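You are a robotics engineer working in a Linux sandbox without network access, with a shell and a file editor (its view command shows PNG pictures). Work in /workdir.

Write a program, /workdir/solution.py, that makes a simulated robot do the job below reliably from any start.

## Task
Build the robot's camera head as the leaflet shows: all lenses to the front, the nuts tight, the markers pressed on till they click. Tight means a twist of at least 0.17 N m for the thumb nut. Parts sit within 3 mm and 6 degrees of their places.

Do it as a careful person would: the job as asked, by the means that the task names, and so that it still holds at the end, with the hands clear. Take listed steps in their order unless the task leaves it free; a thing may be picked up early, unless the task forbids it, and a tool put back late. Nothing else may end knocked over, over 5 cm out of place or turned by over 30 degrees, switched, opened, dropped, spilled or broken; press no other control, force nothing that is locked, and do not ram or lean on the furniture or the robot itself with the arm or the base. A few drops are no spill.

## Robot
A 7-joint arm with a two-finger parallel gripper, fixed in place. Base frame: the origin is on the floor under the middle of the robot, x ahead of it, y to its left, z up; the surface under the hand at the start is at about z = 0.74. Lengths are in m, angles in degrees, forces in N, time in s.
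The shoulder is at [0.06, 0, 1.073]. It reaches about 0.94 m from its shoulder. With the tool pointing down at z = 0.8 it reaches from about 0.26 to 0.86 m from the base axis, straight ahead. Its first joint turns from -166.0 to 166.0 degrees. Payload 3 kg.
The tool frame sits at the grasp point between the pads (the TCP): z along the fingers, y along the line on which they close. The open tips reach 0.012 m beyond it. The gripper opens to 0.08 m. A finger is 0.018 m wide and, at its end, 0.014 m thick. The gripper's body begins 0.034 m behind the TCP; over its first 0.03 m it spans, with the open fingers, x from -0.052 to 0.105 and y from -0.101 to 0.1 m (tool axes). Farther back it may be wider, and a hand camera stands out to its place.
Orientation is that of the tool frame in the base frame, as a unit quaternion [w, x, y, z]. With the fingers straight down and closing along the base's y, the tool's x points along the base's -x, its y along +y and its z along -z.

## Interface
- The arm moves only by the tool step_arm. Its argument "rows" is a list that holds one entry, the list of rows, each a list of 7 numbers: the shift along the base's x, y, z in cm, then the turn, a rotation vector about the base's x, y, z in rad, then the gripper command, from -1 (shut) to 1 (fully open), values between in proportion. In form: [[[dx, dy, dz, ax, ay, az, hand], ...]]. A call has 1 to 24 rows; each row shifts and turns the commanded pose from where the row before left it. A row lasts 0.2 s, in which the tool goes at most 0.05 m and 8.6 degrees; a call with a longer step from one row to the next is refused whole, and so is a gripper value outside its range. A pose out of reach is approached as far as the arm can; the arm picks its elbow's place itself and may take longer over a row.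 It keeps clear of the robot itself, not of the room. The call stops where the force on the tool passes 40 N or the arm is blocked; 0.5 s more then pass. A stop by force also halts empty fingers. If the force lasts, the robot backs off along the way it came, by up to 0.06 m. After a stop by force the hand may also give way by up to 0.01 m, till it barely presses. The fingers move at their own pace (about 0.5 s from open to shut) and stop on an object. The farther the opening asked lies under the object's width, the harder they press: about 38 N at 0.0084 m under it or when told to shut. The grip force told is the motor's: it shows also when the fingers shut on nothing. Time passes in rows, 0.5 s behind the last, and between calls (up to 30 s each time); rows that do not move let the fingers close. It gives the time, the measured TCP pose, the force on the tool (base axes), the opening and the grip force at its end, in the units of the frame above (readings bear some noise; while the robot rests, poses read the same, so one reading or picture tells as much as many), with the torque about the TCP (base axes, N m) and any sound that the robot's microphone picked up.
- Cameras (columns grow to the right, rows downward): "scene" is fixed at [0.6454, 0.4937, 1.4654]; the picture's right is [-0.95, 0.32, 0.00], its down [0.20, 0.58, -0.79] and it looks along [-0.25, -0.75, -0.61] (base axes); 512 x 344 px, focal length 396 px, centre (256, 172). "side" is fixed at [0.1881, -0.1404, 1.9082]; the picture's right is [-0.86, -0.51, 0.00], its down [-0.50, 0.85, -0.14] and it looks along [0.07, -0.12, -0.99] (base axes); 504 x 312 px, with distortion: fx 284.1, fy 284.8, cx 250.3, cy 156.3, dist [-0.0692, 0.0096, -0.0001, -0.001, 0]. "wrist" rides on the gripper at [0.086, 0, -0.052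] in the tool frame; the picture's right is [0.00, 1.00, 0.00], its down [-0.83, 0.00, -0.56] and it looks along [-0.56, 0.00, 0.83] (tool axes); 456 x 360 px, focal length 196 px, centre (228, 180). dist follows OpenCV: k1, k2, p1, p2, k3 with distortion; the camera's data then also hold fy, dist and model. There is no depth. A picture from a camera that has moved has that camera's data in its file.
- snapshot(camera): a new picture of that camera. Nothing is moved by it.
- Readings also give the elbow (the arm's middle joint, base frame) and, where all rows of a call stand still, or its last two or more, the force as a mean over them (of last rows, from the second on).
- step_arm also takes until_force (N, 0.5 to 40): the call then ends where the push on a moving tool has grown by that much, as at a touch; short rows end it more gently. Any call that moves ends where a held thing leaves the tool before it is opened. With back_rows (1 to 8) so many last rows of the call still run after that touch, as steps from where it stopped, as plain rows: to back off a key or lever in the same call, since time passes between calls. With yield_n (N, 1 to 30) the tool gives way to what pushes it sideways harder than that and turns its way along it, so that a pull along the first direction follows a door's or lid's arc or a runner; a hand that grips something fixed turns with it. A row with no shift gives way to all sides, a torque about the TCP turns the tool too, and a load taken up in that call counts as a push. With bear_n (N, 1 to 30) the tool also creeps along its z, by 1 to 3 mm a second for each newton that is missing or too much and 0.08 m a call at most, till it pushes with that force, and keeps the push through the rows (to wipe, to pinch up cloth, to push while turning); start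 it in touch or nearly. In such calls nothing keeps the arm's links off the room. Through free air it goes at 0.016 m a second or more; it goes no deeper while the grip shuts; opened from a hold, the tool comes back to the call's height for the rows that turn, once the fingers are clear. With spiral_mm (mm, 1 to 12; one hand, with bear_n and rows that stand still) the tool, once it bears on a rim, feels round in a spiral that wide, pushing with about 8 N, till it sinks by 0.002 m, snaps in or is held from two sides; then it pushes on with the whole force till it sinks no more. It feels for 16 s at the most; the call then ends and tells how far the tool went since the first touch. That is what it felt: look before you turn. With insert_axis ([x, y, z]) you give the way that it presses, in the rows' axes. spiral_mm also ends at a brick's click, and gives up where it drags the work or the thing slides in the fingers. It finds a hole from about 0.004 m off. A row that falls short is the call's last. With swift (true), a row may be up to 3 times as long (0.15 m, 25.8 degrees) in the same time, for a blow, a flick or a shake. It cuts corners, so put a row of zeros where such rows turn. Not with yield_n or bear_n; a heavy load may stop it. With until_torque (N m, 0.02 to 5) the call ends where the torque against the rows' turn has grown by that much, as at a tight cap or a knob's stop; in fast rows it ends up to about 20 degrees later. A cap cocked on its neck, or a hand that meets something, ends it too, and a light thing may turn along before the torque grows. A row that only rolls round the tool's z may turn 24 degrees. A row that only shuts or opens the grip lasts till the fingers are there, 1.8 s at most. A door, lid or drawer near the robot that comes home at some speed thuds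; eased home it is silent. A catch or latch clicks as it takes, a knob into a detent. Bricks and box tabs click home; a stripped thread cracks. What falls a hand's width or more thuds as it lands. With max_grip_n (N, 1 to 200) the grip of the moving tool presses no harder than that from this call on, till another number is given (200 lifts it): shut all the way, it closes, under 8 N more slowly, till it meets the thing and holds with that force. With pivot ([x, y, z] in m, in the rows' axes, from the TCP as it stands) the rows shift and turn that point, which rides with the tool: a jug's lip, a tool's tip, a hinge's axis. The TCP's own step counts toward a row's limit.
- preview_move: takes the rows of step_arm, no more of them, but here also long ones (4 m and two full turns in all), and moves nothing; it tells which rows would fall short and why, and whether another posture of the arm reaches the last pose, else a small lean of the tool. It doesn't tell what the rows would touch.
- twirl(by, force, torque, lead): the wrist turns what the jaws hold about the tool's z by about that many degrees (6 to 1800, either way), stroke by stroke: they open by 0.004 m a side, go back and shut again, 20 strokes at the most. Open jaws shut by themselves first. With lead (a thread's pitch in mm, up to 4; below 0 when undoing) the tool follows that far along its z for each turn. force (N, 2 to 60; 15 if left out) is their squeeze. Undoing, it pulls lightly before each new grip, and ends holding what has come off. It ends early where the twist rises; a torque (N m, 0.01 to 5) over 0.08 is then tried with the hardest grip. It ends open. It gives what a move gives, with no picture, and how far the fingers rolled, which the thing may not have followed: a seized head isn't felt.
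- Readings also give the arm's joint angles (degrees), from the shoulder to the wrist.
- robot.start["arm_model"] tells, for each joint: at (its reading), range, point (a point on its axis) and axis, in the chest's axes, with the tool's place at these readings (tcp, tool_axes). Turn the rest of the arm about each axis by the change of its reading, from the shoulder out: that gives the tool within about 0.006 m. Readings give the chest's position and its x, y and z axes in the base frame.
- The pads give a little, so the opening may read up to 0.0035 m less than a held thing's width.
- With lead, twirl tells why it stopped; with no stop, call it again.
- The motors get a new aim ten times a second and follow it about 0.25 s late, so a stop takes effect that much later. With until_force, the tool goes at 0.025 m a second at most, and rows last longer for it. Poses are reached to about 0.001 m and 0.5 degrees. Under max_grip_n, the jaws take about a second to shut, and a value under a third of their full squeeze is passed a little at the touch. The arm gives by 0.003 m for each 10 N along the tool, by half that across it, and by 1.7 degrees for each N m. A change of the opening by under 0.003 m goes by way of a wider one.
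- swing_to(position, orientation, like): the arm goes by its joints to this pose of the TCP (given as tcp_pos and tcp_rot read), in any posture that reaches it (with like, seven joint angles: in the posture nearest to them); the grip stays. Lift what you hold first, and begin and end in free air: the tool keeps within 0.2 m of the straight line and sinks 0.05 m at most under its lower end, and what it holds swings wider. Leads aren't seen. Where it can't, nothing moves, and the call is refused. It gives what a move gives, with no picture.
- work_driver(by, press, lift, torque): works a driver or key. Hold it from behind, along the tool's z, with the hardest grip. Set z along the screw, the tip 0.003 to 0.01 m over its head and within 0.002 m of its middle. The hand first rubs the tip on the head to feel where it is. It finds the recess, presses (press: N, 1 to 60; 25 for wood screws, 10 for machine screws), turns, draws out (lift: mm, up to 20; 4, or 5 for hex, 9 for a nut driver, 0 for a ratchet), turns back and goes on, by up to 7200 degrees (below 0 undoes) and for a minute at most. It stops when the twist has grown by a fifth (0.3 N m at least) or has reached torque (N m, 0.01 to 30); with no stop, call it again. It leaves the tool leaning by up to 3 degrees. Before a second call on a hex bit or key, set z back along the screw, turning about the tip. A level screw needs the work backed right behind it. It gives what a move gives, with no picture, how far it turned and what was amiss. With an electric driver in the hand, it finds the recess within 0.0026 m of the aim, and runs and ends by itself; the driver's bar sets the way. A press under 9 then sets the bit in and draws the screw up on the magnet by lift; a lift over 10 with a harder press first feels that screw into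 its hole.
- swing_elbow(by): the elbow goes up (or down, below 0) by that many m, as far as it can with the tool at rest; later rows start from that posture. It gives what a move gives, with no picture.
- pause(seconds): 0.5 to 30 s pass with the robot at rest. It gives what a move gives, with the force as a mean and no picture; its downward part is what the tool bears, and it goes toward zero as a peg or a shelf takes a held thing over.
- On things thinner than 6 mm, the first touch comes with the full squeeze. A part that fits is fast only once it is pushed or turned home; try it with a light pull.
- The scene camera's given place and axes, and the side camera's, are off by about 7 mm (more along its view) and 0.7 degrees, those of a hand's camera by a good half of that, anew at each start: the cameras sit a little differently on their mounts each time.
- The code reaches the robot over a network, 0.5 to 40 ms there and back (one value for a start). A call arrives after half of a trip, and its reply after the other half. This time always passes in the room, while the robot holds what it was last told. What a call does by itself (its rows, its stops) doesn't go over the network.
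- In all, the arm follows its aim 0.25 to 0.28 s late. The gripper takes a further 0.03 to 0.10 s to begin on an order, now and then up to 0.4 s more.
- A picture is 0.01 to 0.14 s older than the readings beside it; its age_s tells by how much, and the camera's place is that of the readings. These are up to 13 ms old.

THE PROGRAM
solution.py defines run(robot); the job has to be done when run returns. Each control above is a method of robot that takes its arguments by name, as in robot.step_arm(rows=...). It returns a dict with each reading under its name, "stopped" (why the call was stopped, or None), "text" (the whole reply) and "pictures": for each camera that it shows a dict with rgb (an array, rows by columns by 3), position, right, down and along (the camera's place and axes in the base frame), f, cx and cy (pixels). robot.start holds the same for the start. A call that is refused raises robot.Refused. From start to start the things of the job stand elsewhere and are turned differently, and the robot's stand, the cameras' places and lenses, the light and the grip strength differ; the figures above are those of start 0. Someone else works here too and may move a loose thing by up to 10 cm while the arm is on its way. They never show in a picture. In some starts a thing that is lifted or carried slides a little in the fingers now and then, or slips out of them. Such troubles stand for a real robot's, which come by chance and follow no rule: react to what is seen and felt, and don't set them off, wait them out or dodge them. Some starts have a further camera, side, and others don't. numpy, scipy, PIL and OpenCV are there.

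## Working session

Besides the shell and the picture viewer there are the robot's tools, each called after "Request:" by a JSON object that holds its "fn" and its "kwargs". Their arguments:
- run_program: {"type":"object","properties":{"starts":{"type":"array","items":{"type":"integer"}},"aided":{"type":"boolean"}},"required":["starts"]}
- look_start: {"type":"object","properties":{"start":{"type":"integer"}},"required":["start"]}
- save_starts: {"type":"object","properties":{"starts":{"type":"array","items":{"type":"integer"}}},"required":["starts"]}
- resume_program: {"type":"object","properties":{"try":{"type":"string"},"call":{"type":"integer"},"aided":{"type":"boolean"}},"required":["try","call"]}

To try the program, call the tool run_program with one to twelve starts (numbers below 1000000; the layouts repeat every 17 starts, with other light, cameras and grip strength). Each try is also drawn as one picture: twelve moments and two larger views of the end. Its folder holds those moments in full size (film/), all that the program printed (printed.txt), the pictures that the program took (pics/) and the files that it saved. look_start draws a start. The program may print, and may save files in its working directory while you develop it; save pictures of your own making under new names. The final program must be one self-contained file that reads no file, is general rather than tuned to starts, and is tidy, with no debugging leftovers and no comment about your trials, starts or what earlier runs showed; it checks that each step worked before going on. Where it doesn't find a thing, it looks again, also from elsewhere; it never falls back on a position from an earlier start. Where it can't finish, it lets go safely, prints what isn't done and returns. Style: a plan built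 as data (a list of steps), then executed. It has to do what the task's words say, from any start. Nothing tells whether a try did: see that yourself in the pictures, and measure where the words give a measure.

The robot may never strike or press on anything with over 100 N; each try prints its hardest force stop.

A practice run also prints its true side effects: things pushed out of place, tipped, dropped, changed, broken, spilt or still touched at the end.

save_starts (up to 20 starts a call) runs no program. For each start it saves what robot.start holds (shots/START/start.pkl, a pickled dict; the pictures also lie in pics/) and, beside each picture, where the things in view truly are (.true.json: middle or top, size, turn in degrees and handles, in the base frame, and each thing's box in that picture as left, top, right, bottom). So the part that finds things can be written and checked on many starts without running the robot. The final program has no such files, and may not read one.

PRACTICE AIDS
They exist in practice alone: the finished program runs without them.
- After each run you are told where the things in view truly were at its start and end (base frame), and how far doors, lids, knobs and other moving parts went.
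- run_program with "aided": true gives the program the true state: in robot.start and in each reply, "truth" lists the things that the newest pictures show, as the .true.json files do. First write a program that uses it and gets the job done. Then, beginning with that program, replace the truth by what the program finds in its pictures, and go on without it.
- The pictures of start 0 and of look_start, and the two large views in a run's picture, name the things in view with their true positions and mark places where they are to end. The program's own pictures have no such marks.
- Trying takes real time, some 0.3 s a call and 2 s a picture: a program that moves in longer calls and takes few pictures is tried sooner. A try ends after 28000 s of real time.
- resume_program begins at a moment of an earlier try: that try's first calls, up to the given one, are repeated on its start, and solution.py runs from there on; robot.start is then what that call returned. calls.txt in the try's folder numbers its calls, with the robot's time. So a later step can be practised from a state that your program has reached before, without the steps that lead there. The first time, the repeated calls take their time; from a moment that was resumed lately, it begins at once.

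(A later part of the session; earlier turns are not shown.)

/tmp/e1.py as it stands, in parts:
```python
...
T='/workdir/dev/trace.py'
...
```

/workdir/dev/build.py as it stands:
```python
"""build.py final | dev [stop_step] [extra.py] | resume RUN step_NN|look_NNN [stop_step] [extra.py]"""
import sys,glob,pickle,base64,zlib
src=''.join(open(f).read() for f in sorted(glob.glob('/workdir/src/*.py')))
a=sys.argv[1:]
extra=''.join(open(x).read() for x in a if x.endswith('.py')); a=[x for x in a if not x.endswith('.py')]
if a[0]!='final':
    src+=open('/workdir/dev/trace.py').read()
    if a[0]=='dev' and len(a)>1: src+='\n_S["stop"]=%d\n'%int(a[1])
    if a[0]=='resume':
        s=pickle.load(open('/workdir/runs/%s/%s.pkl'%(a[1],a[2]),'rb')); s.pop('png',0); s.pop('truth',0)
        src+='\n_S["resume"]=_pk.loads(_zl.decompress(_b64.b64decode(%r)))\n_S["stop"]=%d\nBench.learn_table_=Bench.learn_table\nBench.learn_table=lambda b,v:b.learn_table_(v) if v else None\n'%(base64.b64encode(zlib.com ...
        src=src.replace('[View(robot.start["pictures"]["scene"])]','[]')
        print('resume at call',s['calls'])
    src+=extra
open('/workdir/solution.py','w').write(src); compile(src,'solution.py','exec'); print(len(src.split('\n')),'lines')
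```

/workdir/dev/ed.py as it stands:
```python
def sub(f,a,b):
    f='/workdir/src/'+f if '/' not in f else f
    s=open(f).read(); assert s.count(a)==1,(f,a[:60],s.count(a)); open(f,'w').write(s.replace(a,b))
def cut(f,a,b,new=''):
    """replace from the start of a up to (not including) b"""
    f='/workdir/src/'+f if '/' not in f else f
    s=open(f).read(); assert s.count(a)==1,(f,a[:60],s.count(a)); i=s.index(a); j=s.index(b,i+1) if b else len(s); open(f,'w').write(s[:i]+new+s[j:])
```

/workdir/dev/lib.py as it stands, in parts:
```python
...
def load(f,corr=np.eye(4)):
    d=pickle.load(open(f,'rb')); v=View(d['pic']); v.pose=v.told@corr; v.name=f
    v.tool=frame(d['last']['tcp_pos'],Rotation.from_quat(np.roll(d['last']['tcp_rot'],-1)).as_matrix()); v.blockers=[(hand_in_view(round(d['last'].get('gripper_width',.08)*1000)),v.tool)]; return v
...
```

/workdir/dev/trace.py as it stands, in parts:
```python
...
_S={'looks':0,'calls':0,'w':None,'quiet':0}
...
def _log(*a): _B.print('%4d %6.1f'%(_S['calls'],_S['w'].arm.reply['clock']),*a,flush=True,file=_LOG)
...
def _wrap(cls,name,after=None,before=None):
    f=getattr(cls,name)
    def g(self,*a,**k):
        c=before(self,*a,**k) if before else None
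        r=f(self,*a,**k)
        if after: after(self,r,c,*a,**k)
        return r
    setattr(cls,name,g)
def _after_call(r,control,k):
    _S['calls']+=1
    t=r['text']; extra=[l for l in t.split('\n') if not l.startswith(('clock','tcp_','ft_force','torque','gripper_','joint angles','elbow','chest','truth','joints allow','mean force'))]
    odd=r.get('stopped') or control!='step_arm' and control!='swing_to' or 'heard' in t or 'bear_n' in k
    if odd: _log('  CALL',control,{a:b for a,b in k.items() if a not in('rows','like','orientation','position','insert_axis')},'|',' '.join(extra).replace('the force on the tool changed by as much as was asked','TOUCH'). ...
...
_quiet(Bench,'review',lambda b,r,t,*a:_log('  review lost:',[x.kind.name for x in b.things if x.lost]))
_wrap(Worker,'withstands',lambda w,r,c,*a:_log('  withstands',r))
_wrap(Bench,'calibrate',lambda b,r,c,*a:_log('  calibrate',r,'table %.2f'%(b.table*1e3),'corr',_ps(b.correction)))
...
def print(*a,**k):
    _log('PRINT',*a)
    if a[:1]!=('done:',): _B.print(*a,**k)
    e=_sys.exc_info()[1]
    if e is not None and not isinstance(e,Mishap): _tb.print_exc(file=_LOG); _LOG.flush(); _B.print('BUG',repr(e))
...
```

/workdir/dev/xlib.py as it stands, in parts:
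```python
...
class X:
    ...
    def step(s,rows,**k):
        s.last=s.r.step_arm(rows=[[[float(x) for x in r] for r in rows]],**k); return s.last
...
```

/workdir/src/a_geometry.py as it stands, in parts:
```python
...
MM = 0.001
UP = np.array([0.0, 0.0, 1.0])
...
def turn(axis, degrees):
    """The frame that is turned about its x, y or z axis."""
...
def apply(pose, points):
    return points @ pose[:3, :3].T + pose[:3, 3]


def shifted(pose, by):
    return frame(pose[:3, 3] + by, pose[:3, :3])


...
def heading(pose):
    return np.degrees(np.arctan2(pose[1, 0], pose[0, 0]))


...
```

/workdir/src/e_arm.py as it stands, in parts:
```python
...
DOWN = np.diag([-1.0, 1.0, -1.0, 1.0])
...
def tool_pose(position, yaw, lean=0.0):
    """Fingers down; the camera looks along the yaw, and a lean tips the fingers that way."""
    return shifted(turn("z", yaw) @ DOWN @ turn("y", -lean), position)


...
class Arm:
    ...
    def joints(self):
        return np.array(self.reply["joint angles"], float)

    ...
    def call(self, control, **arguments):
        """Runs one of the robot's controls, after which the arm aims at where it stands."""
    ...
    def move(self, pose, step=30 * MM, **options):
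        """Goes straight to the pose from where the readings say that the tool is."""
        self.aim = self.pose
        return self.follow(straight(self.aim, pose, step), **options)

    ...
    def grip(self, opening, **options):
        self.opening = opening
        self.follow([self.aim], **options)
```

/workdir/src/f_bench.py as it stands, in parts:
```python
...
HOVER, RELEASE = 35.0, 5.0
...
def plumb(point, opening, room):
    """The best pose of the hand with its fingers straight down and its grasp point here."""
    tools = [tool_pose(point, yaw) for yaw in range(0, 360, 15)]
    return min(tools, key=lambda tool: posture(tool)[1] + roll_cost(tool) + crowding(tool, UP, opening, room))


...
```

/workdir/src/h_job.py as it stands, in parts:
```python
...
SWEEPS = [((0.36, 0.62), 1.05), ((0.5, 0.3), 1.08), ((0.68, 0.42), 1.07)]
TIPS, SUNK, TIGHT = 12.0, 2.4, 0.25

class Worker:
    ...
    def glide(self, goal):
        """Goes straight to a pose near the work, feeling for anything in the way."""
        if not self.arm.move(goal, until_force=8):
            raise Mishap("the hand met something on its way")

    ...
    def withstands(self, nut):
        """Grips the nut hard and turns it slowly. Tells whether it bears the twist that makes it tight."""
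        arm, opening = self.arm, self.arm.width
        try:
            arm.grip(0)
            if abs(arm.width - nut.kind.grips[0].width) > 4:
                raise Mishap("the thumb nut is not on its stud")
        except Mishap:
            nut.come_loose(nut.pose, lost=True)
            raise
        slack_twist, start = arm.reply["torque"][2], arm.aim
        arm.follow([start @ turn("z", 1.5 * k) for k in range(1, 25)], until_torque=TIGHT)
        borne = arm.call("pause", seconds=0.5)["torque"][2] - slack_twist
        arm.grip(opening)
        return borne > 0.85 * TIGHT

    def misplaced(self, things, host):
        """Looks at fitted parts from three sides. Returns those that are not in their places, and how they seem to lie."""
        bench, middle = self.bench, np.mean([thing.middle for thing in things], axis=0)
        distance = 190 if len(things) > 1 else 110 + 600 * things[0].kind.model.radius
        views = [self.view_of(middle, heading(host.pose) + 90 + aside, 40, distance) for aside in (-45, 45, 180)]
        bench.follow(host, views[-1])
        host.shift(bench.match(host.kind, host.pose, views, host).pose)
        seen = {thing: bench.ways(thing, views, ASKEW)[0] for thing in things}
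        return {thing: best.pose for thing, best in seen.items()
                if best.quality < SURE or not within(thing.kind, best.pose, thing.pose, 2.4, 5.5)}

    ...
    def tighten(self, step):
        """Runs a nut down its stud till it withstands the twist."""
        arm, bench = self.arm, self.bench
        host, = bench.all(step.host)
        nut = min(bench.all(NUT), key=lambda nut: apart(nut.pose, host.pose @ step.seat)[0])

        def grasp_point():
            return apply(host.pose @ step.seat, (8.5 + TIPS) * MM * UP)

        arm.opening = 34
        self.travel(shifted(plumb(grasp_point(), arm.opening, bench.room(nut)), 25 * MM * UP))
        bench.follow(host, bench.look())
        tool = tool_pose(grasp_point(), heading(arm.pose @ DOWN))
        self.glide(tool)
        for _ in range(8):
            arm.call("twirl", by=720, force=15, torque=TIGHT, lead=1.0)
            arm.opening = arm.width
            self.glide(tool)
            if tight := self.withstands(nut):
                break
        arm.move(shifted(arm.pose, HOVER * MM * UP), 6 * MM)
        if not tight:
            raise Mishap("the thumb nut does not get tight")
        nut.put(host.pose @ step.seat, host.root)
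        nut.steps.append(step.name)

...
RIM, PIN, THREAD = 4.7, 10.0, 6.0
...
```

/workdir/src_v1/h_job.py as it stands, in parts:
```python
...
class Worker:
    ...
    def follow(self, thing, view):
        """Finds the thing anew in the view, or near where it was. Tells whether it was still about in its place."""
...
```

```bash
cd /workdir && cat > /tmp/e2.py <<'E'
exec(open('dev/ed.py').read())
H='h_job.py'
cut(H,'''        slack_twist, start = arm''','''    def misplaced''','''        stopped = not arm.follow([arm.aim @ turn("z", 1.5 * k) for k in range(1, 25)], until_torque=TIGHT)
        arm.call("pause", seconds=0.5)
        arm.grip(opening)
        return stopped

''')
E
python /tmp/e2.py; python dev/build.py resume 023_start1 step_13 16
```

```text
resume at call 239
2212 lines
```

Request:
{"fn": "resume_program", "kwargs": {"try": "023_start1", "call": 239, "aided": true}}

```text
start 1: the program ran to its end; ended at 1020 s after 109 calls; force stops 0; side effects: none; picture: runs/024_start1/film.png
truly, at the start (base frame, m): head base middle [0.534, 0.01, 0.793], turned 168.0 degrees; blue camera middle [0.565, 0.148, 0.756], turned -64.0 degrees; blue camera middle [0.53, 0.245, 0.756], turned -69.0 degrees; orange camera middle [0.625, 0.322, 0.757], turned 42.0 degrees; circuit board middle [0.333, 0.206, 0.751], turned 119.0 degrees; spacer middle [0.348, 0.313, 0.761], turned 132.0 degrees; spacer middle [0.499, 0.357, 0.761], turned 164.0 degrees; spacer middle [0.509, 0.143, 0.761], turned 87.0 degrees; spacer middle [0.674, 0.162, 0.761], turned -146.0 degrees; top plate middle [0.613, -0.293, 0.768], turned -107.0 degrees; depth sensor middle [0.569, -0.497, 0.753], turned -24.0 degrees; yellow lamp middle [0.384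, -0.352, 0.755], turned -176.0 degrees; yellow lamp middle [0.365, -0.432, 0.755], turned -112.0 degrees; thumb nut middle [0.427, -0.127, 0.747], turned 124.0 degrees; thumb nut middle [0.417, -0.215, 0.747], turned -80.0 degrees; thumb nut middle [0.421, -0.292, 0.747], turned -75.0 degrees
truly, at the end (base frame, m): head base middle [0.537, 0.017, 0.793], turned 174.0 degrees; blue camera middle [0.479, 0.05, 0.802], turned 174.0 degrees; blue camera middle [0.602, 0.036, 0.802], turned 174.0 degrees; orange camera middle [0.539, 0.036, 0.803], turned 174.0 degrees; circuit board middle [0.534, -0.011, 0.797], turned 174.0 degrees; spacer middle [0.426, -0.004, 0.807], turned -17.0 degrees; spacer middle [0.64, -0.027, 0.807], turned 108.0 degrees; spacer middle [0.433, 0.059, 0.807], turned -163.0 degrees; spacer middle [0.648, 0.036, 0.807], turned -146.0 degrees; top plate middle [0.537, 0.016, 0.836], turned 174.0 degrees; depth sensor middle [0.569, -0.497, 0.753], turned -24.0 degrees; yellow lamp middle [0.384, -0.352, 0.755], turned -176.0 degrees; yellow lamp middle [0.365, -0.432, 0.755], turned -112.0 degrees; thumb nut middle [0.641, -0.027, 0.841], turned 153.0 degrees; thumb nut middle [0.648, 0.037, 0.841], turned -64.0 degrees; thumb nut middle [0.421, -0.292, 0.747], turned -75.0 degrees
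setback at tighten the back left thumb nut: the hand met something on its way
setback at tighten the back left thumb nut: the fingers have shut on nothing
setback at tighten the back left thumb nut: the hand met something on its way
setback at tighten the back left thumb nut: the top plate is not where it was
stopped as asked
```

```bash
cd /workdir && cut -c1-300 runs/024_start1/log.txt
```

```text
 239  437.9 STEP 13 tighten the front left thumb nut
 242  440.9   match top plate [62] q 0.65 e 371 d [-0.1 -0.3 0.0|0.0 0.0 -0.2]
 244  442.7   CALL twirl {'by': 720, 'force': 15, 'torque': 0.25, 'lead': 1.0} | fingers rolled: 720.0 strokes: 6 F [-0.1, -0.3, -0.6] T [-0.02, 0.04, -0.02] z 851.8 w 36.3
 248  499.3   CALL pause {'seconds': 0.5} |  F [0.8, 0.3, -0.4] T [-0.02, -0.02, 0.03] z 855.3 w 21.4
 249  501.3   withstands False
 250  501.3   CALL twirl {'by': 720, 'force': 15, 'torque': 0.25, 'lead': 1.0} | fingers rolled: 720.0 strokes: 6 F [-0.3, 0.0, 1.3] T [-0.03, 0.0, -0.03] z 854.4 w 34.9
 254  557.9   CALL pause {'seconds': 0.5} |  F [1.1, -0.3, -1.0] T [-0.01, 0.04, -0.01] z 855.2 w 21.7
 255  559.9   withstands False
 256  559.9   CALL twirl {'by': 720, 'force': 15, 'torque': 0.25, 'lead': 1.0} | fingers rolled: 720.0 strokes: 6 F [-0.6, -0.1, 0.3] T [0.01, 0.02, 0.05] z 853.9 w 34.7
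 259  612.2   CALL step_arm {'until_torque': 0.25} | stopped in row 13: the torque grew by the amount asked F [0.5, -0.2, -0.6] T [0.01, 0.05, -0.15] z 855.2 w 21.3
 260  615.7   CALL pause {'seconds': 0.5} |  F [1.1, 0.1, 0.0] T [-0.01, -0.04, -0.08] z 855.2 w 21.3
 261  617.7   withstands True
 262  619.5 PRINT done: tighten the front left thumb nut
 262  619.5 STEP 14 back left thumb nut
 262  619.5   route thumb nut cost 2 1.3s lean 0/0 w 24 to r0
 262  619.5   ODD SWING [4.0, 21.0, -2.0, 120.0, 1.0, 40.0, 3.0] [-19.0, -4.0, 0.0, 158.0, 0.0, 26.0, -49.0] [-11.0, -4.0, -8.0, 158.0, -1.0, 26.0, -48.0]
 265  627.3   match thumb nut [63] q 0.88 e 67 d [0.3 0.5 0.0|0.0 0.0 0.0]
 269  630.9   match thumb nut [64] q 0.87 e 54 d [-0.2 -0.3 0.0|0.0 0.0 0.0]
 270  632.3   picked thumb nut w 23.2 local [-0.4 -0.2 15.5|180.0 0.0 90.1]
 273  636.1   hold [65] 0.0s [-0.4 -0.2 15.5|180.0 0.0 90.1]
 273  636.1   match top plate [65] q 0.66 e 212 d [-0.5 -0.4 0.0|0.0 0.0 -0.2]
 275  637.7   CALL step_arm {'until_force': 4} | stopped in row 6: TOUCH F [0.1, 0.0, 1.3] T [-0.05, -0.03, 0.01] z 855.9 w 23.2
 275  639.5   lower short 0.02 F [0.1, 0.0, 1.3] off [0.2 -0.2 0.0|0.0 -0.5 -0.1]
 278  642.5   match top plate [66] q 0.66 e 211 d [0.1 0.2 0.0|0.0 0.0 0.1]
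 278  642.5   match thumb nut [66] q 0.87 e 64 d [0.1 0.3 0.0|0.0 0.0 0.0]
 278  642.5 PRINT done: back left thumb nut
 278  642.5 STEP 15 tighten the back left thumb nut
 281  645.0   match top plate [67] q 0.69 e 132 d [0.3 0.0 0.0|0.0 0.0 0.0]
 283  646.7   CALL twirl {'by': 720, 'force': 15, 'torque': 0.25, 'lead': 1.0} | fingers rolled: 720.0 strokes: 5 F [-0.4, -1.1, -0.4] T [-0.04, 0.02, 0.0] z 853.1 w 35.2
 284  686.7   CALL step_arm {'until_force': 8} | out of reach, approached as far as the arm can: row 17 (row 17: joint 2, 7 at its end (1 is at the shoulder); short by 0.002 m and 4.0 degrees) stopped in row 17: TOUCH F [0.9, -1.1, 0.4] T [0.02, 0.05, 0.02] z 856.3 w 35.2
 284  690.9 MISHAP the hand met something on its way
 284  690.9 PRINT setback at tighten the back left thumb nut: the hand met something on its way
 285  692.6 STEP 15 tighten the back left thumb nut
 290  696.7   match top plate [68] q 0.57 e 73 d [-0.6 0.5 0.0|0.0 0.0 -0.2]
 292  698.2   CALL twirl {'by': 720, 'force': 15, 'torque': 0.25, 'lead': 1.0} | fingers rolled: 0.0 strokes: 0 stopped: the jaws are shut, and hold nothing F [0.1, 0.5, -0.1] T [-0.01, 0.03, 0.01] z 865.3 w 0.0
 293  701.7   CALL step_arm {'until_force': 8} | out of reach, approached as far as the arm can: row 1 (row 1: joint 2, 7 at its end (1 is at the shoulder); short by 0.008 m and 1.0 degrees) stopped in row 1: TOUCH F [0.0, -0.1, 0.2] T [0.0, -0.02, 0.0] z 865.3 w 0.0
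 293  702.7 MISHAP the fingers have shut on nothing
 293  702.7 PRINT setback at tighten the back left thumb nut: the fingers have shut on nothing
 295  705.2 STEP 15 tighten the back left thumb nut
 299  708.3   match top plate [69] q 0.62 e 75 d [-0.2 -0.1 0.0|0.0 0.0 -0.0]
 301  711.0   CALL twirl {'by': 720, 'force': 15, 'torque': 0.25, 'lead': 1.0} | fingers rolled: 720.0 strokes: 6 F [-0.1, 0.6, 0.3] T [0.0, 0.04, 0.0] z 852.9 w 35.1
 306  780.2   CALL pause {'seconds': 0.5} |  F [0.7, -0.4, 0.1] T [0.0, -0.02, -0.03] z 856.2 w 21.6
 307  782.2   withstands False
 308  782.2   CALL twirl {'by': 720, 'force': 15, 'torque': 0.25, 'lead': 1.0} | fingers rolled: 720.0 strokes: 5 F [-0.7, -0.1, -0.5] T [-0.05, 0.0, -0.02] z 855.3 w 35.5
 313  836.1   CALL pause {'seconds': 0.5} |  F [11.4, -5.0, -1.8] T [-0.1, -0.09, -0.07] z 855.7 w 22.9
 314  839.7   withstands False
 315  839.7   CALL twirl {'by': 720, 'force': 15, 'torque': 0.25, 'lead': 1.0} | fingers rolled: 417.0 strokes: 5 stopped: the twist at the wrist rose to the torque asked for F [0.5, 0.7, 1.0] T [-0.02, 0.03, 0.0] z 855.6 w 36.6
 316  890.0   CALL step_arm {'until_force': 8} | stopped in row 21: TOUCH F [-2.5, 2.6, 0.6] T [0.03, 0.03, 0.04] z 855.3 w 36.7
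 316  894.7 MISHAP the hand met something on its way
 316  894.7 PRINT setback at tighten the back left thumb nut: the hand met something on its way
 317  896.5 STEP 15 tighten the back left thumb nut
 322  913.2   TRUTH head base [0.537, 0.017, 0.793] yaw 174.0 tilt 0 off 8
 322  913.2   TRUTH blue camera [0.601, 0.037, 0.802] yaw 174.0 tilt 0 off 13
 322  913.2   TRUTH orange camera [0.539, 0.036, 0.803] yaw 174.0 tilt 0 off 7
 322  913.2   TRUTH circuit board [0.534, -0.011, 0.797] yaw 174.0 tilt 0 off 9
 322  913.2   TRUTH spacer [0.64, -0.027, 0.807] yaw 108.0 tilt 0 off 17
 322  913.2   TRUTH spacer [0.647, 0.037, 0.807] yaw -146.0 tilt 0 off 17
 322  913.2   TRUTH top plate [0.537, 0.016, 0.836] yaw 174.0 tilt 0 off 7
 322  913.2   TRUTH thumb nut [0.641, -0.027, 0.841] yaw 155.0 tilt 0 off 19
 322  913.2   TRUTH thumb nut [0.647, 0.037, 0.841] yaw -64.0 tilt 0 off 17
 323  913.2   match top plate [70] q 0.14 e -69 d [-2.0 -1.7 0.0|0.0 0.0 -0.8]
 323  913.2   FIND top plate [70] 0.14 1.5s ['q 0.16 e -15 r0 [452.0 73.7 740.4|0.0 0.0 168.6]', 'q 0.08 e -25 r0 [484.8 120.9 760.4|0.0 0.0 -44.6]', 'q 0.06 e -29 r0 [489.6 60.0 760.4|0.0 0.0 -72.2]']
 323  913.2 MISHAP the top plate is not where it was
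 323  913.2 PRINT setback at tighten the back left thumb nut: the top plate is not where it was
 333  933.9   FIND top plate [71, 72, 73] 0.16 2.7s ['q 0.74 e 161 r0 [536.6 16.4 828.4|0.0 0.0 174.1]', 'q 0.25 e -50 r0 [535.5 12.1 828.4|0.0 0.0 171.2]', 'q 0.06 e -116 r0 [456.6 -8.3 760.4|0.0 0.0 155.1]']
 336  940.6   match top plate [74] q 0.85 e 246 d [0.0 -0.1 0.0|0.0 0.0 -0.0]
 336  940.6   ways top plate [74] 0.2s q 0.84 e 245 r0 [536.6 16.4 828.4|0.0 0.0 174.0] d [0.0 -0.0 0.0|0.0 0.0 -0.0] | next [(32, 0)]
 336  940.6 STEP 15 tighten the back left thumb nut
 340  951.1   match top plate [75] q 0.65 e 327 d [-0.0 0.4 0.0|0.0 0.0 -0.0]
 342  952.9   CALL twirl {'by': 720, 'force': 15, 'torque': 0.25, 'lead': 1.0} | fingers rolled: 720.0 strokes: 6 F [0.1, -0.3, -0.6] T [-0.03, 0.02, -0.01] z 854.4 w 37.4
 345 1012.7   CALL step_arm {'until_torque': 0.25} | stopped in row 15: the torque grew by the amount asked F [0.2, 0.5, 0.6] T [0.07, 0.05, -0.09] z 855.3 w 21.6
 346 1016.7   CALL pause {'seconds': 0.5} |  F [0.2, 0.9, 0.1] T [-0.1, -0.03, 0.03] z 855.3 w 21.6
 347 1018.7   withstands True
 348 1020.4 PRINT done: tighten the back left thumb nut
 348 1020.4 STEP 16 front right thumb nut
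```

```bash
cd /workdir && sed -n '250,262p' runs/024_start1/calls.txt | cut -c1-150; cat > dev/cl.py <<'E'
"""cl.py RUN first last : print calls"""
import pickle,sys,numpy as np
f=open('runs/%s/calls.pkl'%sys.argv[1],'rb'); a,b=map(int,sys.argv[2:4])
while True:
    try: n,c,k,r=pickle.load(f)
    except EOFError: break
    if a<=n<=b:
        rows=np.array(k['rows'][0]) if 'rows' in k else None
        print(n,c,{x:y for x,y in k.items() if x not in('rows','like','orientation','position','insert_axis')},'' if rows is None else '%d rows sum %s'%(len(rows),np.r_[rows[:,:3].sum(0)*10,np.degrees(rows[:,3:6].sum(0))].round(1).tolist()),'| t %.1f'%r['clock'],(np.array(r['tcp_pos'])*1e3).round(1).tolist(),'J',np.round(r['joint angles']).astype(int).tolist(),r['joint angles'][6],'F',r['ft_force'],'Tz',r['torque'][2],'w %.1f'%(r['gripper_width']*1e3),(r['stopped'] or '')[:30])
E
python dev/cl.py 024_start1 243 261;python dev/cl.py 024_start1 282 284; python dev/cl.py 024_start1 301 316
```

```text
250 549.6 s twirl
251 551.6 s step_arm
252 552.5 s step_arm
253 557.9 s step_arm
254 558.9 s pause
255 559.9 s step_arm
256 609.3 s twirl
257 611.2 s step_arm
258 612.2 s step_arm
259 615.7 s step_arm
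260 616.8 s pause
261 617.7 s step_arm
262 619.5 s step_arm
243 step_arm {'until_force': 8} 1 rows sum [0.4, -0.2, -24.6, 0.0, 0.0, 0.0] | t 442.7 [645.4, 20.5, 854.1] J [2, 25, 0, 120, 0, 36, -13] -13.0 F [0.1, -1.1, 0.3] Tz 0.05 w 34.1 
244 twirl {'by': 720, 'force': 15, 'torque': 0.25, 'lead': 1.0}  | t 492.3 [645.2, 20.9, 851.8] J [8, 25, -6, 120, 4, 35, -15] -15.0 F [-0.1, -0.3, -0.6] Tz -0.02 w 36.3 
245 step_arm {'until_force': 8} 1 rows sum [-0.3, 0.1, 3.1, 0.0, 0.0, 0.6] | t 493.0 [644.1, 20.4, 855.1] J [8, 25, -6, 120, 4, 36, -16] -15.5 F [-0.3, 0.0, 0.2] Tz 0.0 w 36.3 
246 step_arm {} 1 rows sum [0.0, 0.0, 0.0, 0.0, 0.0, 0.0] | t 494.0 [645.2, 20.8, 855.4] J [8, 25, -6, 120, 4, 36, -15] -15.4 F [2.2, 0.6, -0.1] Tz -0.03 w 21.4 
247 step_arm {'until_torque': 0.25} 24 rows sum [0.0, 0.0, 0.0, 0.0, 0.0, -36.0] | t 499.3 [645.2, 20.7, 855.3] J [14, 25, -12, 120, 8, 36, 17] 17.3 F [-0.1, 0.3, -0.1] Tz -0.01 w 21.4 
248 pause {'seconds': 0.5}  | t 500.4 [645.2, 20.7, 855.3] J [14, 25, -12, 120, 8, 36, 17] 17.3 F [0.8, 0.3, -0.4] Tz 0.03 w 21.4 
249 step_arm {} 1 rows sum [0.0, 0.0, 0.0, 0.0, 0.0, 0.0] | t 501.3 [645.2, 20.6, 855.3] J [14, 25, -12, 120, 8, 36, 17] 17.3 F [0.4, -0.5, 0.2] Tz 0.0 w 36.6 
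250 twirl {'by': 720, 'force': 15, 'torque': 0.25, 'lead': 1.0}  | t 549.6 [645.4, 20.6, 854.4] J [9, 25, -7, 119, 3, 36, 22] 21.5 F [-0.3, 0.0, 1.3] Tz -0.03 w 34.9 
251 step_arm {'until_force': 8} 7 rows sum [-0.5, 0.4, 0.5, 1.0, -0.2, 36.5] | t 551.6 [645.6, 20.5, 855.5] J [2, 25, 0, 119, 0, 37, -13] -13.3 F [1.4, -0.8, 0.1] Tz 0.01 w 34.9 
252 step_arm {} 1 rows sum [0.0, 0.0, 0.0, 0.0, 0.0, 0.0] | t 552.5 [645.3, 20.8, 855.3] J [2, 25, 0, 120, 0, 36, -13] -13.4 F [-1.0, -1.2, 0.1] Tz 0.01 w 21.7 
253 step_arm {'until_torque': 0.25} 24 rows sum [0.0, 0.0, 0.0, -0.0, 0.0, -36.0] | t 557.9 [645.2, 20.9, 855.2] J [8, 25, -6, 120, 5, 36, 20] 19.5 F [0.1, 0.1, -0.2] Tz 0.03 w 21.7 
254 pause {'seconds': 0.5}  | t 558.9 [645.2, 20.9, 855.2] J [8, 25, -6, 120, 5, 36, 20] 19.5 F [1.1, -0.3, -1.0] Tz -0.01 w 21.7 
255 step_arm {} 1 rows sum [0.0, 0.0, 0.0, 0.0, 0.0, 0.0] | t 559.9 [645.2, 20.9, 855.3] J [8, 25, -6, 120, 5, 36, 20] 19.6 F [-0.9, -0.4, -0.2] Tz -0.02 w 34.5 
256 twirl {'by': 720, 'force': 15, 'torque': 0.25, 'lead': 1.0}  | t 609.3 [645.6, 21.0, 853.9] J [7, 25, -5, 120, 5, 36, 20] 19.6 F [-0.6, -0.1, 0.3] Tz 0.05 w 34.7 
257 step_arm {'until_force': 8} 7 rows sum [-0.7, 0.0, 1.0, -0.4, -0.2, 35.7] | t 611.2 [645.0, 20.5, 855.2] J [1, 25, 1, 120, 0, 36, -13] -13.0 F [-0.5, 0.2, -0.4] Tz -0.02 w 34.7 
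258 step_arm {} 1 rows sum [0.0, 0.0, 0.0, 0.0, 0.0, 0.0] | t 612.2 [644.8, 20.7, 855.2] J [1, 25, 1, 120, 0, 36, -13] -12.9 F [0.2, 1.9, 0.4] Tz -0.01 w 22.8 
259 step_arm {'until_torque': 0.25} 24 rows sum [0.0, 0.0, 0.0, 0.0, -0.0, -36.0] | t 615.7 [645.2, 20.9, 855.2] J [4, 25, -2, 120, 2, 36, 3] 3.2 F [0.5, -0.2, -0.6] Tz -0.15 w 21.3 stopped in row 13: the torque 
260 pause {'seconds': 0.5}  | t 616.8 [645.2, 20.9, 855.2] J [4, 25, -2, 120, 2, 36, 3] 3.0 F [1.1, 0.1, 0.0] Tz -0.08 w 21.3 
261 step_arm {} 1 rows sum [0.0, 0.0, 0.0, 0.0, 0.0, 0.0] | t 617.7 [645.2, 21.0, 855.2] J [4, 25, -2, 120, 2, 36, 3] 3.0 F [0.0, -0.1, 0.7] Tz 0.01 w 35.5 
282 step_arm {'until_force': 8} 1 rows sum [0.4, 0.5, -24.8, -0.3, -0.2, -0.0] | t 646.7 [632.8, -41.8, 854.4] J [-6, 23, 1, 122, -1, 34, -109] -108.7 F [-0.2, 0.4, -0.2] Tz 0.01 w 34.2 
283 twirl {'by': 720, 'force': 15, 'torque': 0.25, 'lead': 1.0}  | t 686.7 [633.1, -41.3, 853.1] J [17, 25, -21, 122, 14, 35, 62] 61.6 F [-0.4, -1.1, -0.4] Tz 0.0 w 35.2 
284 step_arm {'until_force': 8} 24 rows sum [-0.2, -0.2, 1.4, 0.3, -0.4, -134.6] | t 690.9 [629.0, -48.7, 856.3] J [66, 77, -82, 117, 81, 77, 119] 118.6 F [0.9, -1.1, 0.4] Tz 0.02 w 35.2 stopped in row 17: the force o
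301 twirl {'by': 720, 'force': 15, 'torque': 0.25, 'lead': 1.0}  | t 766.3 [633.3, -42.2, 852.9] J [18, 26, -22, 121, 17, 36, -28] -27.7 F [-0.1, 0.6, 0.3] Tz 0.0 w 35.1 
302 step_arm {'until_force': 8} 24 rows sum [-0.1, -0.4, 1.5, 0.3, -0.4, 134.7] | t 771.6 [633.0, -42.2, 855.1] J [-7, 23, 3, 122, -3, 35, -149] -149.3 F [0.6, 0.2, 0.6] Tz -0.02 w 35.1 
303 step_arm {'until_force': 8} 8 rows sum [-0.0, -0.1, 0.5, 0.1, -0.1, 44.9] | t 773.9 [633.3, -41.9, 856.3] J [-14, 23, 10, 122, -7, 35, -191] -191.0 F [-0.1, -1.1, 0.2] Tz 0.04 w 35.1 
304 step_arm {} 1 rows sum [0.0, 0.0, 0.0, 0.0, 0.0, 0.0] | t 774.8 [633.6, -42.0, 856.3] J [-14, 23, 10, 122, -7, 35, -191] -191.1 F [0.6, -0.9, -0.5] Tz -0.01 w 21.6 
305 step_arm {'until_torque': 0.25} 24 rows sum [0.0, 0.0, 0.0, 0.0, -0.0, -36.0] | t 780.2 [633.6, -42.3, 856.2] J [-8, 23, 4, 122, -3, 35, -158] -157.7 F [-0.5, -0.6, -1.0] Tz 0.0 w 21.6 
306 pause {'seconds': 0.5}  | t 781.2 [633.6, -42.3, 856.2] J [-8, 23, 4, 122, -3, 35, -158] -157.7 F [0.7, -0.4, 0.1] Tz -0.03 w 21.6 
307 step_arm {} 1 rows sum [0.0, 0.0, 0.0, 0.0, 0.0, 0.0] | t 782.2 [633.5, -42.3, 856.2] J [-8, 23, 4, 122, -3, 35, -158] -157.7 F [-0.1, 0.2, -0.2] Tz -0.01 w 34.6 
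308 twirl {'by': 720, 'force': 15, 'torque': 0.25, 'lead': 1.0}  | t 822.7 [633.3, -42.3, 855.3] J [12, 24, -16, 122, 11, 36, 13] 13.4 F [-0.7, -0.1, -0.5] Tz -0.02 w 35.5 
309 step_arm {'until_force': 8} 24 rows sum [-0.1, -0.4, -0.4, -0.3, -0.7, -132.5] | t 828.0 [633.1, -42.8, 855.2] J [55, 46, -62, 118, 55, 51, 118] 118.5 F [-0.2, -0.2, -0.5] Tz 0.04 w 35.5 
310 step_arm {'until_force': 8} 2 rows sum [-0.0, -0.0, -0.0, -0.0, -0.1, -11.0] | t 829.8 [632.6, -43.0, 854.4] J [66, 82, -85, 116, 85, 82, 119] 118.7 F [0.2, 1.0, 0.2] Tz -0.02 w 35.5 
311 step_arm {} 1 rows sum [0.0, 0.0, 0.0, 0.0, 0.0, 0.0] | t 830.8 [632.6, -42.6, 854.5] J [66, 82, -85, 116, 85, 82, 119] 118.8 F [-0.8, 2.6, 0.5] Tz 0.05 w 22.9 
312 step_arm {'until_torque': 0.25} 24 rows sum [0.0, 0.0, 0.0, 0.0, 0.0, -36.0] | t 836.1 [638.3, -27.3, 855.7] J [68, 90, -89, 116, 92, 88, 119] 119.0 F [13.7, -5.3, -3.7] Tz -0.08 w 22.9 
313 pause {'seconds': 0.5}  | t 837.1 [638.2, -27.3, 855.7] J [68, 90, -89, 116, 92, 88, 119] 119.0 F [11.4, -5.0, -1.8] Tz -0.07 w 22.9 
314 step_arm {} 1 rows sum [0.0, 0.0, 0.0, 0.0, 0.0, 0.0] | t 839.7 [639.5, -26.7, 855.4] J [68, 88, -88, 115, 91, 87, 119] 118.6 F [0.7, -0.3, -0.5] Tz 0.01 w 35.5 
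315 twirl {'by': 720, 'force': 15, 'torque': 0.25, 'lead': 1.0}  | t 890.0 [640.0, -26.2, 855.6] J [52, 41, -56, 118, 48, 46, 14] 13.5 F [0.5, 0.7, 1.0] Tz 0.0 w 36.6 the twist at the wrist rose to
316 step_arm {'until_force': 8} 22 rows sum [-6.8, -16.5, -0.7, 0.9, 0.7, -120.9] | t 894.7 [632.9, -40.0, 855.3] J [59, 52, -67, 117, 61, 57, 109] 109.0 F [-2.5, 2.6, 0.6] Tz 0.04 w 36.7 stopped in row 21: the force o
```

```bash
cd /workdir && cat > dev/x2.py <<'E'

def run(robot):
    r=robot.start
    def yaw():
        s=robot.snapshot(camera='wrist'); T=s['truth']; T=[t for v in T.values() for t in v] if isinstance(T,dict) else T
        return [(t['name'][:4],t.get('yaw'),t['centre'][2]) for t in T if t['name']=='head base' or t['name']=='thumb nut' and t['centre'][2]>.8]
    def roll(d,n,every=1):
        for k in range(n):
            r=robot.step_arm(rows=[[[0,0,0,0,0,-np.radians(d),-1]]]); t=[r['torque'][2]]
            t.append(robot.pause(seconds=1)['torque'][2])
            q=r['tcp_rot']; _B.print('%+.1f  hand %.1f'%(d,2*np.degrees(np.arctan2(q[2],q[1]))),'Tz',t,yaw() if k%every==0 else '')
            if abs(t[0])>.33: break
    roll(1.5,20,2); roll(-1.5,14,2); roll(1.5,10,2)
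E
python dev/build.py dev 99 dev/x2.py
```

```text
2222 lines
```

Request:
{"fn": "resume_program", "kwargs": {"try": "024_start1", "call": 258, "aided": true}}

```text
start 1: the program ran to its end; ended at 697 s after 93 calls; force stops 0; side effects: ch nut1 is still touched; picture: runs/025_start1/film.png
truly, at the start (base frame, m): head base middle [0.534, 0.01, 0.793], turned 168.0 degrees; blue camera middle [0.565, 0.148, 0.756], turned -64.0 degrees; blue camera middle [0.53, 0.245, 0.756], turned -69.0 degrees; orange camera middle [0.625, 0.322, 0.757], turned 42.0 degrees; circuit board middle [0.333, 0.206, 0.751], turned 119.0 degrees; spacer middle [0.348, 0.313, 0.761], turned 132.0 degrees; spacer middle [0.499, 0.357, 0.761], turned 164.0 degrees; spacer middle [0.509, 0.143, 0.761], turned 87.0 degrees; spacer middle [0.674, 0.162, 0.761], turned -146.0 degrees; top plate middle [0.613, -0.293, 0.768], turned -107.0 degrees; depth sensor middle [0.569, -0.497, 0.753], turned -24.0 degrees; yellow lamp middle [0.384, -0.352, 0.755], turned -176.0 degrees; yellow lamp middle [0.365, -0.432, 0.755], turned -112.0 degrees; thumb nut middle [0.427, -0.127, 0.747], turned 124.0 degrees; thumb nut middle [0.417, -0.215, 0.747], turned -80.0 degrees; thumb nut middle [0.421, -0.292, 0.747], turned -75.0 degrees
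truly, at the end (base frame, m): head base middle [0.533, 0.011, 0.793], turned 169.0 degrees; blue camera middle [0.478, 0.05, 0.802], turned 169.0 degrees; blue camera middle [0.6, 0.024, 0.802], turned 169.0 degrees; orange camera middle [0.537, 0.03, 0.803], turned 169.0 degrees; spacer middle [0.421, 0.0, 0.807], turned -22.0 degrees; spacer middle [0.434, 0.062, 0.807], turned -168.0 degrees; spacer middle [0.645, 0.02, 0.807], turned -151.0 degrees; top plate middle [0.533, 0.01, 0.836], turned 169.0 degrees; depth sensor middle [0.569, -0.497, 0.753], turned -24.0 degrees; yellow lamp middle [0.384, -0.352, 0.755], turned -176.0 degrees; yellow lamp middle [0.365, -0.432, 0.755], turned -112.0 degrees; thumb nut middle [0.427, -0.127, 0.747], turned 124.0 degrees; thumb nut middle [0.645, 0.021, 0.841], turned -66.0 degrees; thumb nut middle [0.421, -0.292, 0.747], turned -75.0 degrees; thumb nut middle [0.493, -0.35, 0.747], turned -97.0 degrees; tall marker middle [0.406, 0.299, 0.784], turned -90.0 degrees
+1.5  hand 193.8 Tz [0.06, 0.05] [('head', 169.0, 0.793), ('thum', -69.0, 0.841)]
+1.5  hand 192.1 Tz [0.08, 0.02] 
+1.5  hand 190.4 Tz [0.04, 0.0] [('head', 169.0, 0.793), ('thum', -69.0, 0.841)]
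+1.5  hand 188.8 Tz [0.0, -0.08] 
+1.5  hand 187.8 Tz [0.02, -0.05] [('head', 169.0, 0.793), ('thum', -69.0, 0.841)]
+1.5  hand 185.8 Tz [-0.05, -0.04] 
+1.5  hand 184.5 Tz [-0.02, -0.09] [('head', 169.0, 0.793), ('thum', -69.0, 0.841)]
+1.5  hand 182.9 Tz [-0.1, -0.13] 
+1.5  hand 181.6 Tz [-0.06, -0.03] [('head', 169.0, 0.793), ('thum', -68.0, 0.841)]
+1.5  hand 180.2 Tz [0.08, 0.03] 
+1.5  hand 178.9 Tz [0.16, 0.08] [('head', 169.0, 0.793), ('thum', -69.0, 0.841)]
+1.5  hand 177.6 Tz [0.24, 0.11] 
+1.5  hand 176.1 Tz [0.37, 0.12] [('head', 169.0, 0.793), ('thum', -71.0, 0.841)]
-1.5  hand 176.3 Tz [-0.16, -0.02] [('head', 169.0, 0.793), ('thum', -70.0, 0.841)]
-1.5  hand 178.1 Tz [-0.19, -0.08] 
-1.5  hand 179.4 Tz [-0.18, -0.05] [('head', 169.0, 0.793), ('thum', -68.0, 0.841)]
-1.5  hand 180.8 Tz [-0.17, -0.05] 
-1.5  hand 182.3 Tz [-0.11, -0.06] [('head', 169.0, 0.793), ('thum', -65.0, 0.841)]
-1.5  hand 184.0 Tz [-0.14, -0.04] 
-1.5  hand 185.6 Tz [-0.19, -0.07] [('head', 169.0, 0.793), ('thum', -62.0, 0.841)]
-1.5  hand 187.2 Tz [-0.13, -0.05] 
-1.5  hand 188.7 Tz [-0.16, -0.05] [('head', 169.0, 0.793), ('thum', -59.0, 0.841)]
-1.5  hand 190.2 Tz [-0.05, 0.0] 
-1.5  hand 191.7 Tz [-0.06, -0.02] [('head', 169.0, 0.793), ('thum', -56.0, 0.841)]
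-1.5  hand 193.1 Tz [-0.07, -0.01] 
-1.5  hand 194.6 Tz [-0.07, -0.04] [('head', 169.0, 0.793), ('thum', -53.0, 0.841)]
-1.5  hand 196.1 Tz [-0.06, -0.04] 
+1.5  hand 195.3 Tz [0.06, 0.03] [('head', 169.0, 0.793), ('thum', -53.0, 0.841)]
+1.5  hand 193.8 Tz [0.08, -0.03] 
+1.5  hand 192.4 Tz [0.11, 0.02] [('head', 169.0, 0.793), ('thum', -55.0, 0.841)]
+1.5  hand 190.8 Tz [0.14, 0.04] 
+1.5  hand 189.3 Tz [0.12, 0.02] [('head', 169.0, 0.793), ('thum', -58.0, 0.841)]
+1.5  hand 187.9 Tz [0.09, 0.1] 
+1.5  hand 186.4 Tz [0.21, 0.03] [('head', 169.0, 0.793), ('thum', -61.0, 0.841)]
+1.5  hand 184.7 Tz [0.17, 0.07] 
+1.5  hand 183.4 Tz [0.19, 0.04] [('head', 169.0, 0.793), ('thum', -64.0, 0.841)]
+1.5  hand 182.1 Tz [0.22, 0.02]
```

```bash
cd /workdir && cat > /tmp/e3.py <<'E'
exec(open('dev/ed.py').read())
H='h_job.py'
cut(H,'''        stopped = not arm.follow([arm.aim @ turn''','''    def misplaced''','''        tight = any(arm.follow([arm.aim @ turn("z", 2.5)]) and arm.reply["torque"][2] > TIGHT for _ in range(20))
        arm.grip(opening)
        return tight

''')
cut(H,'''        tool = tool_pose(grasp_point(), heading(arm.pose @ DOWN))
''','''        arm.move(shifted(arm.pose, HOVER * MM * UP), 6 * MM)
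        if not tight''','''        self.glide(grasp())
        for turns in range(2, 18, 2):
            stopped = arm.call("twirl", by=720, force=15, torque=TIGHT, lead=1.0)["stopped"]
            arm.opening = arm.width
            self.glide(grasp() @ turn("z", min(0, 20 - arm.joints[6])))
            if tight := (stopped or turns >= THREAD) and self.withstands(nut):
                break
''')
sub(H,'''        def grasp_point():
            return apply(host.pose @ step.seat, (8.5 + TIPS) * MM * UP)
''','''        def grasp():
            return tool_pose(apply(host.pose @ step.seat, (8.5 + TIPS) * MM * UP), heading(arm.pose @ DOWN))
''')
sub(H,"plumb(grasp_point(), arm.opening","plumb(grasp()[:3, 3], arm.opening")
sub(H,"12.0, 2.4, 0.25","12.0, 2.4, 0.26")
T='/workdir/dev/trace.py'
sub(T,"_wrap(Worker,'withstands',lambda w,r,c,*a:_log('  withstands',r))","_wrap(Worker,'withstands',lambda w,r,c,*a:_log('  withstands',r,_S['tz'][c:]),lambda *a:len(_S['tz']))")
sub(T,"    _S['calls']+=1\n    t=r['text']","    _S['calls']+=1; _S.setdefault('tz',[]).append(r['torque'][2])\n    t=r['text']")
E
python /tmp/e3.py; python dev/build.py dev
```

```text
2205 lines
```

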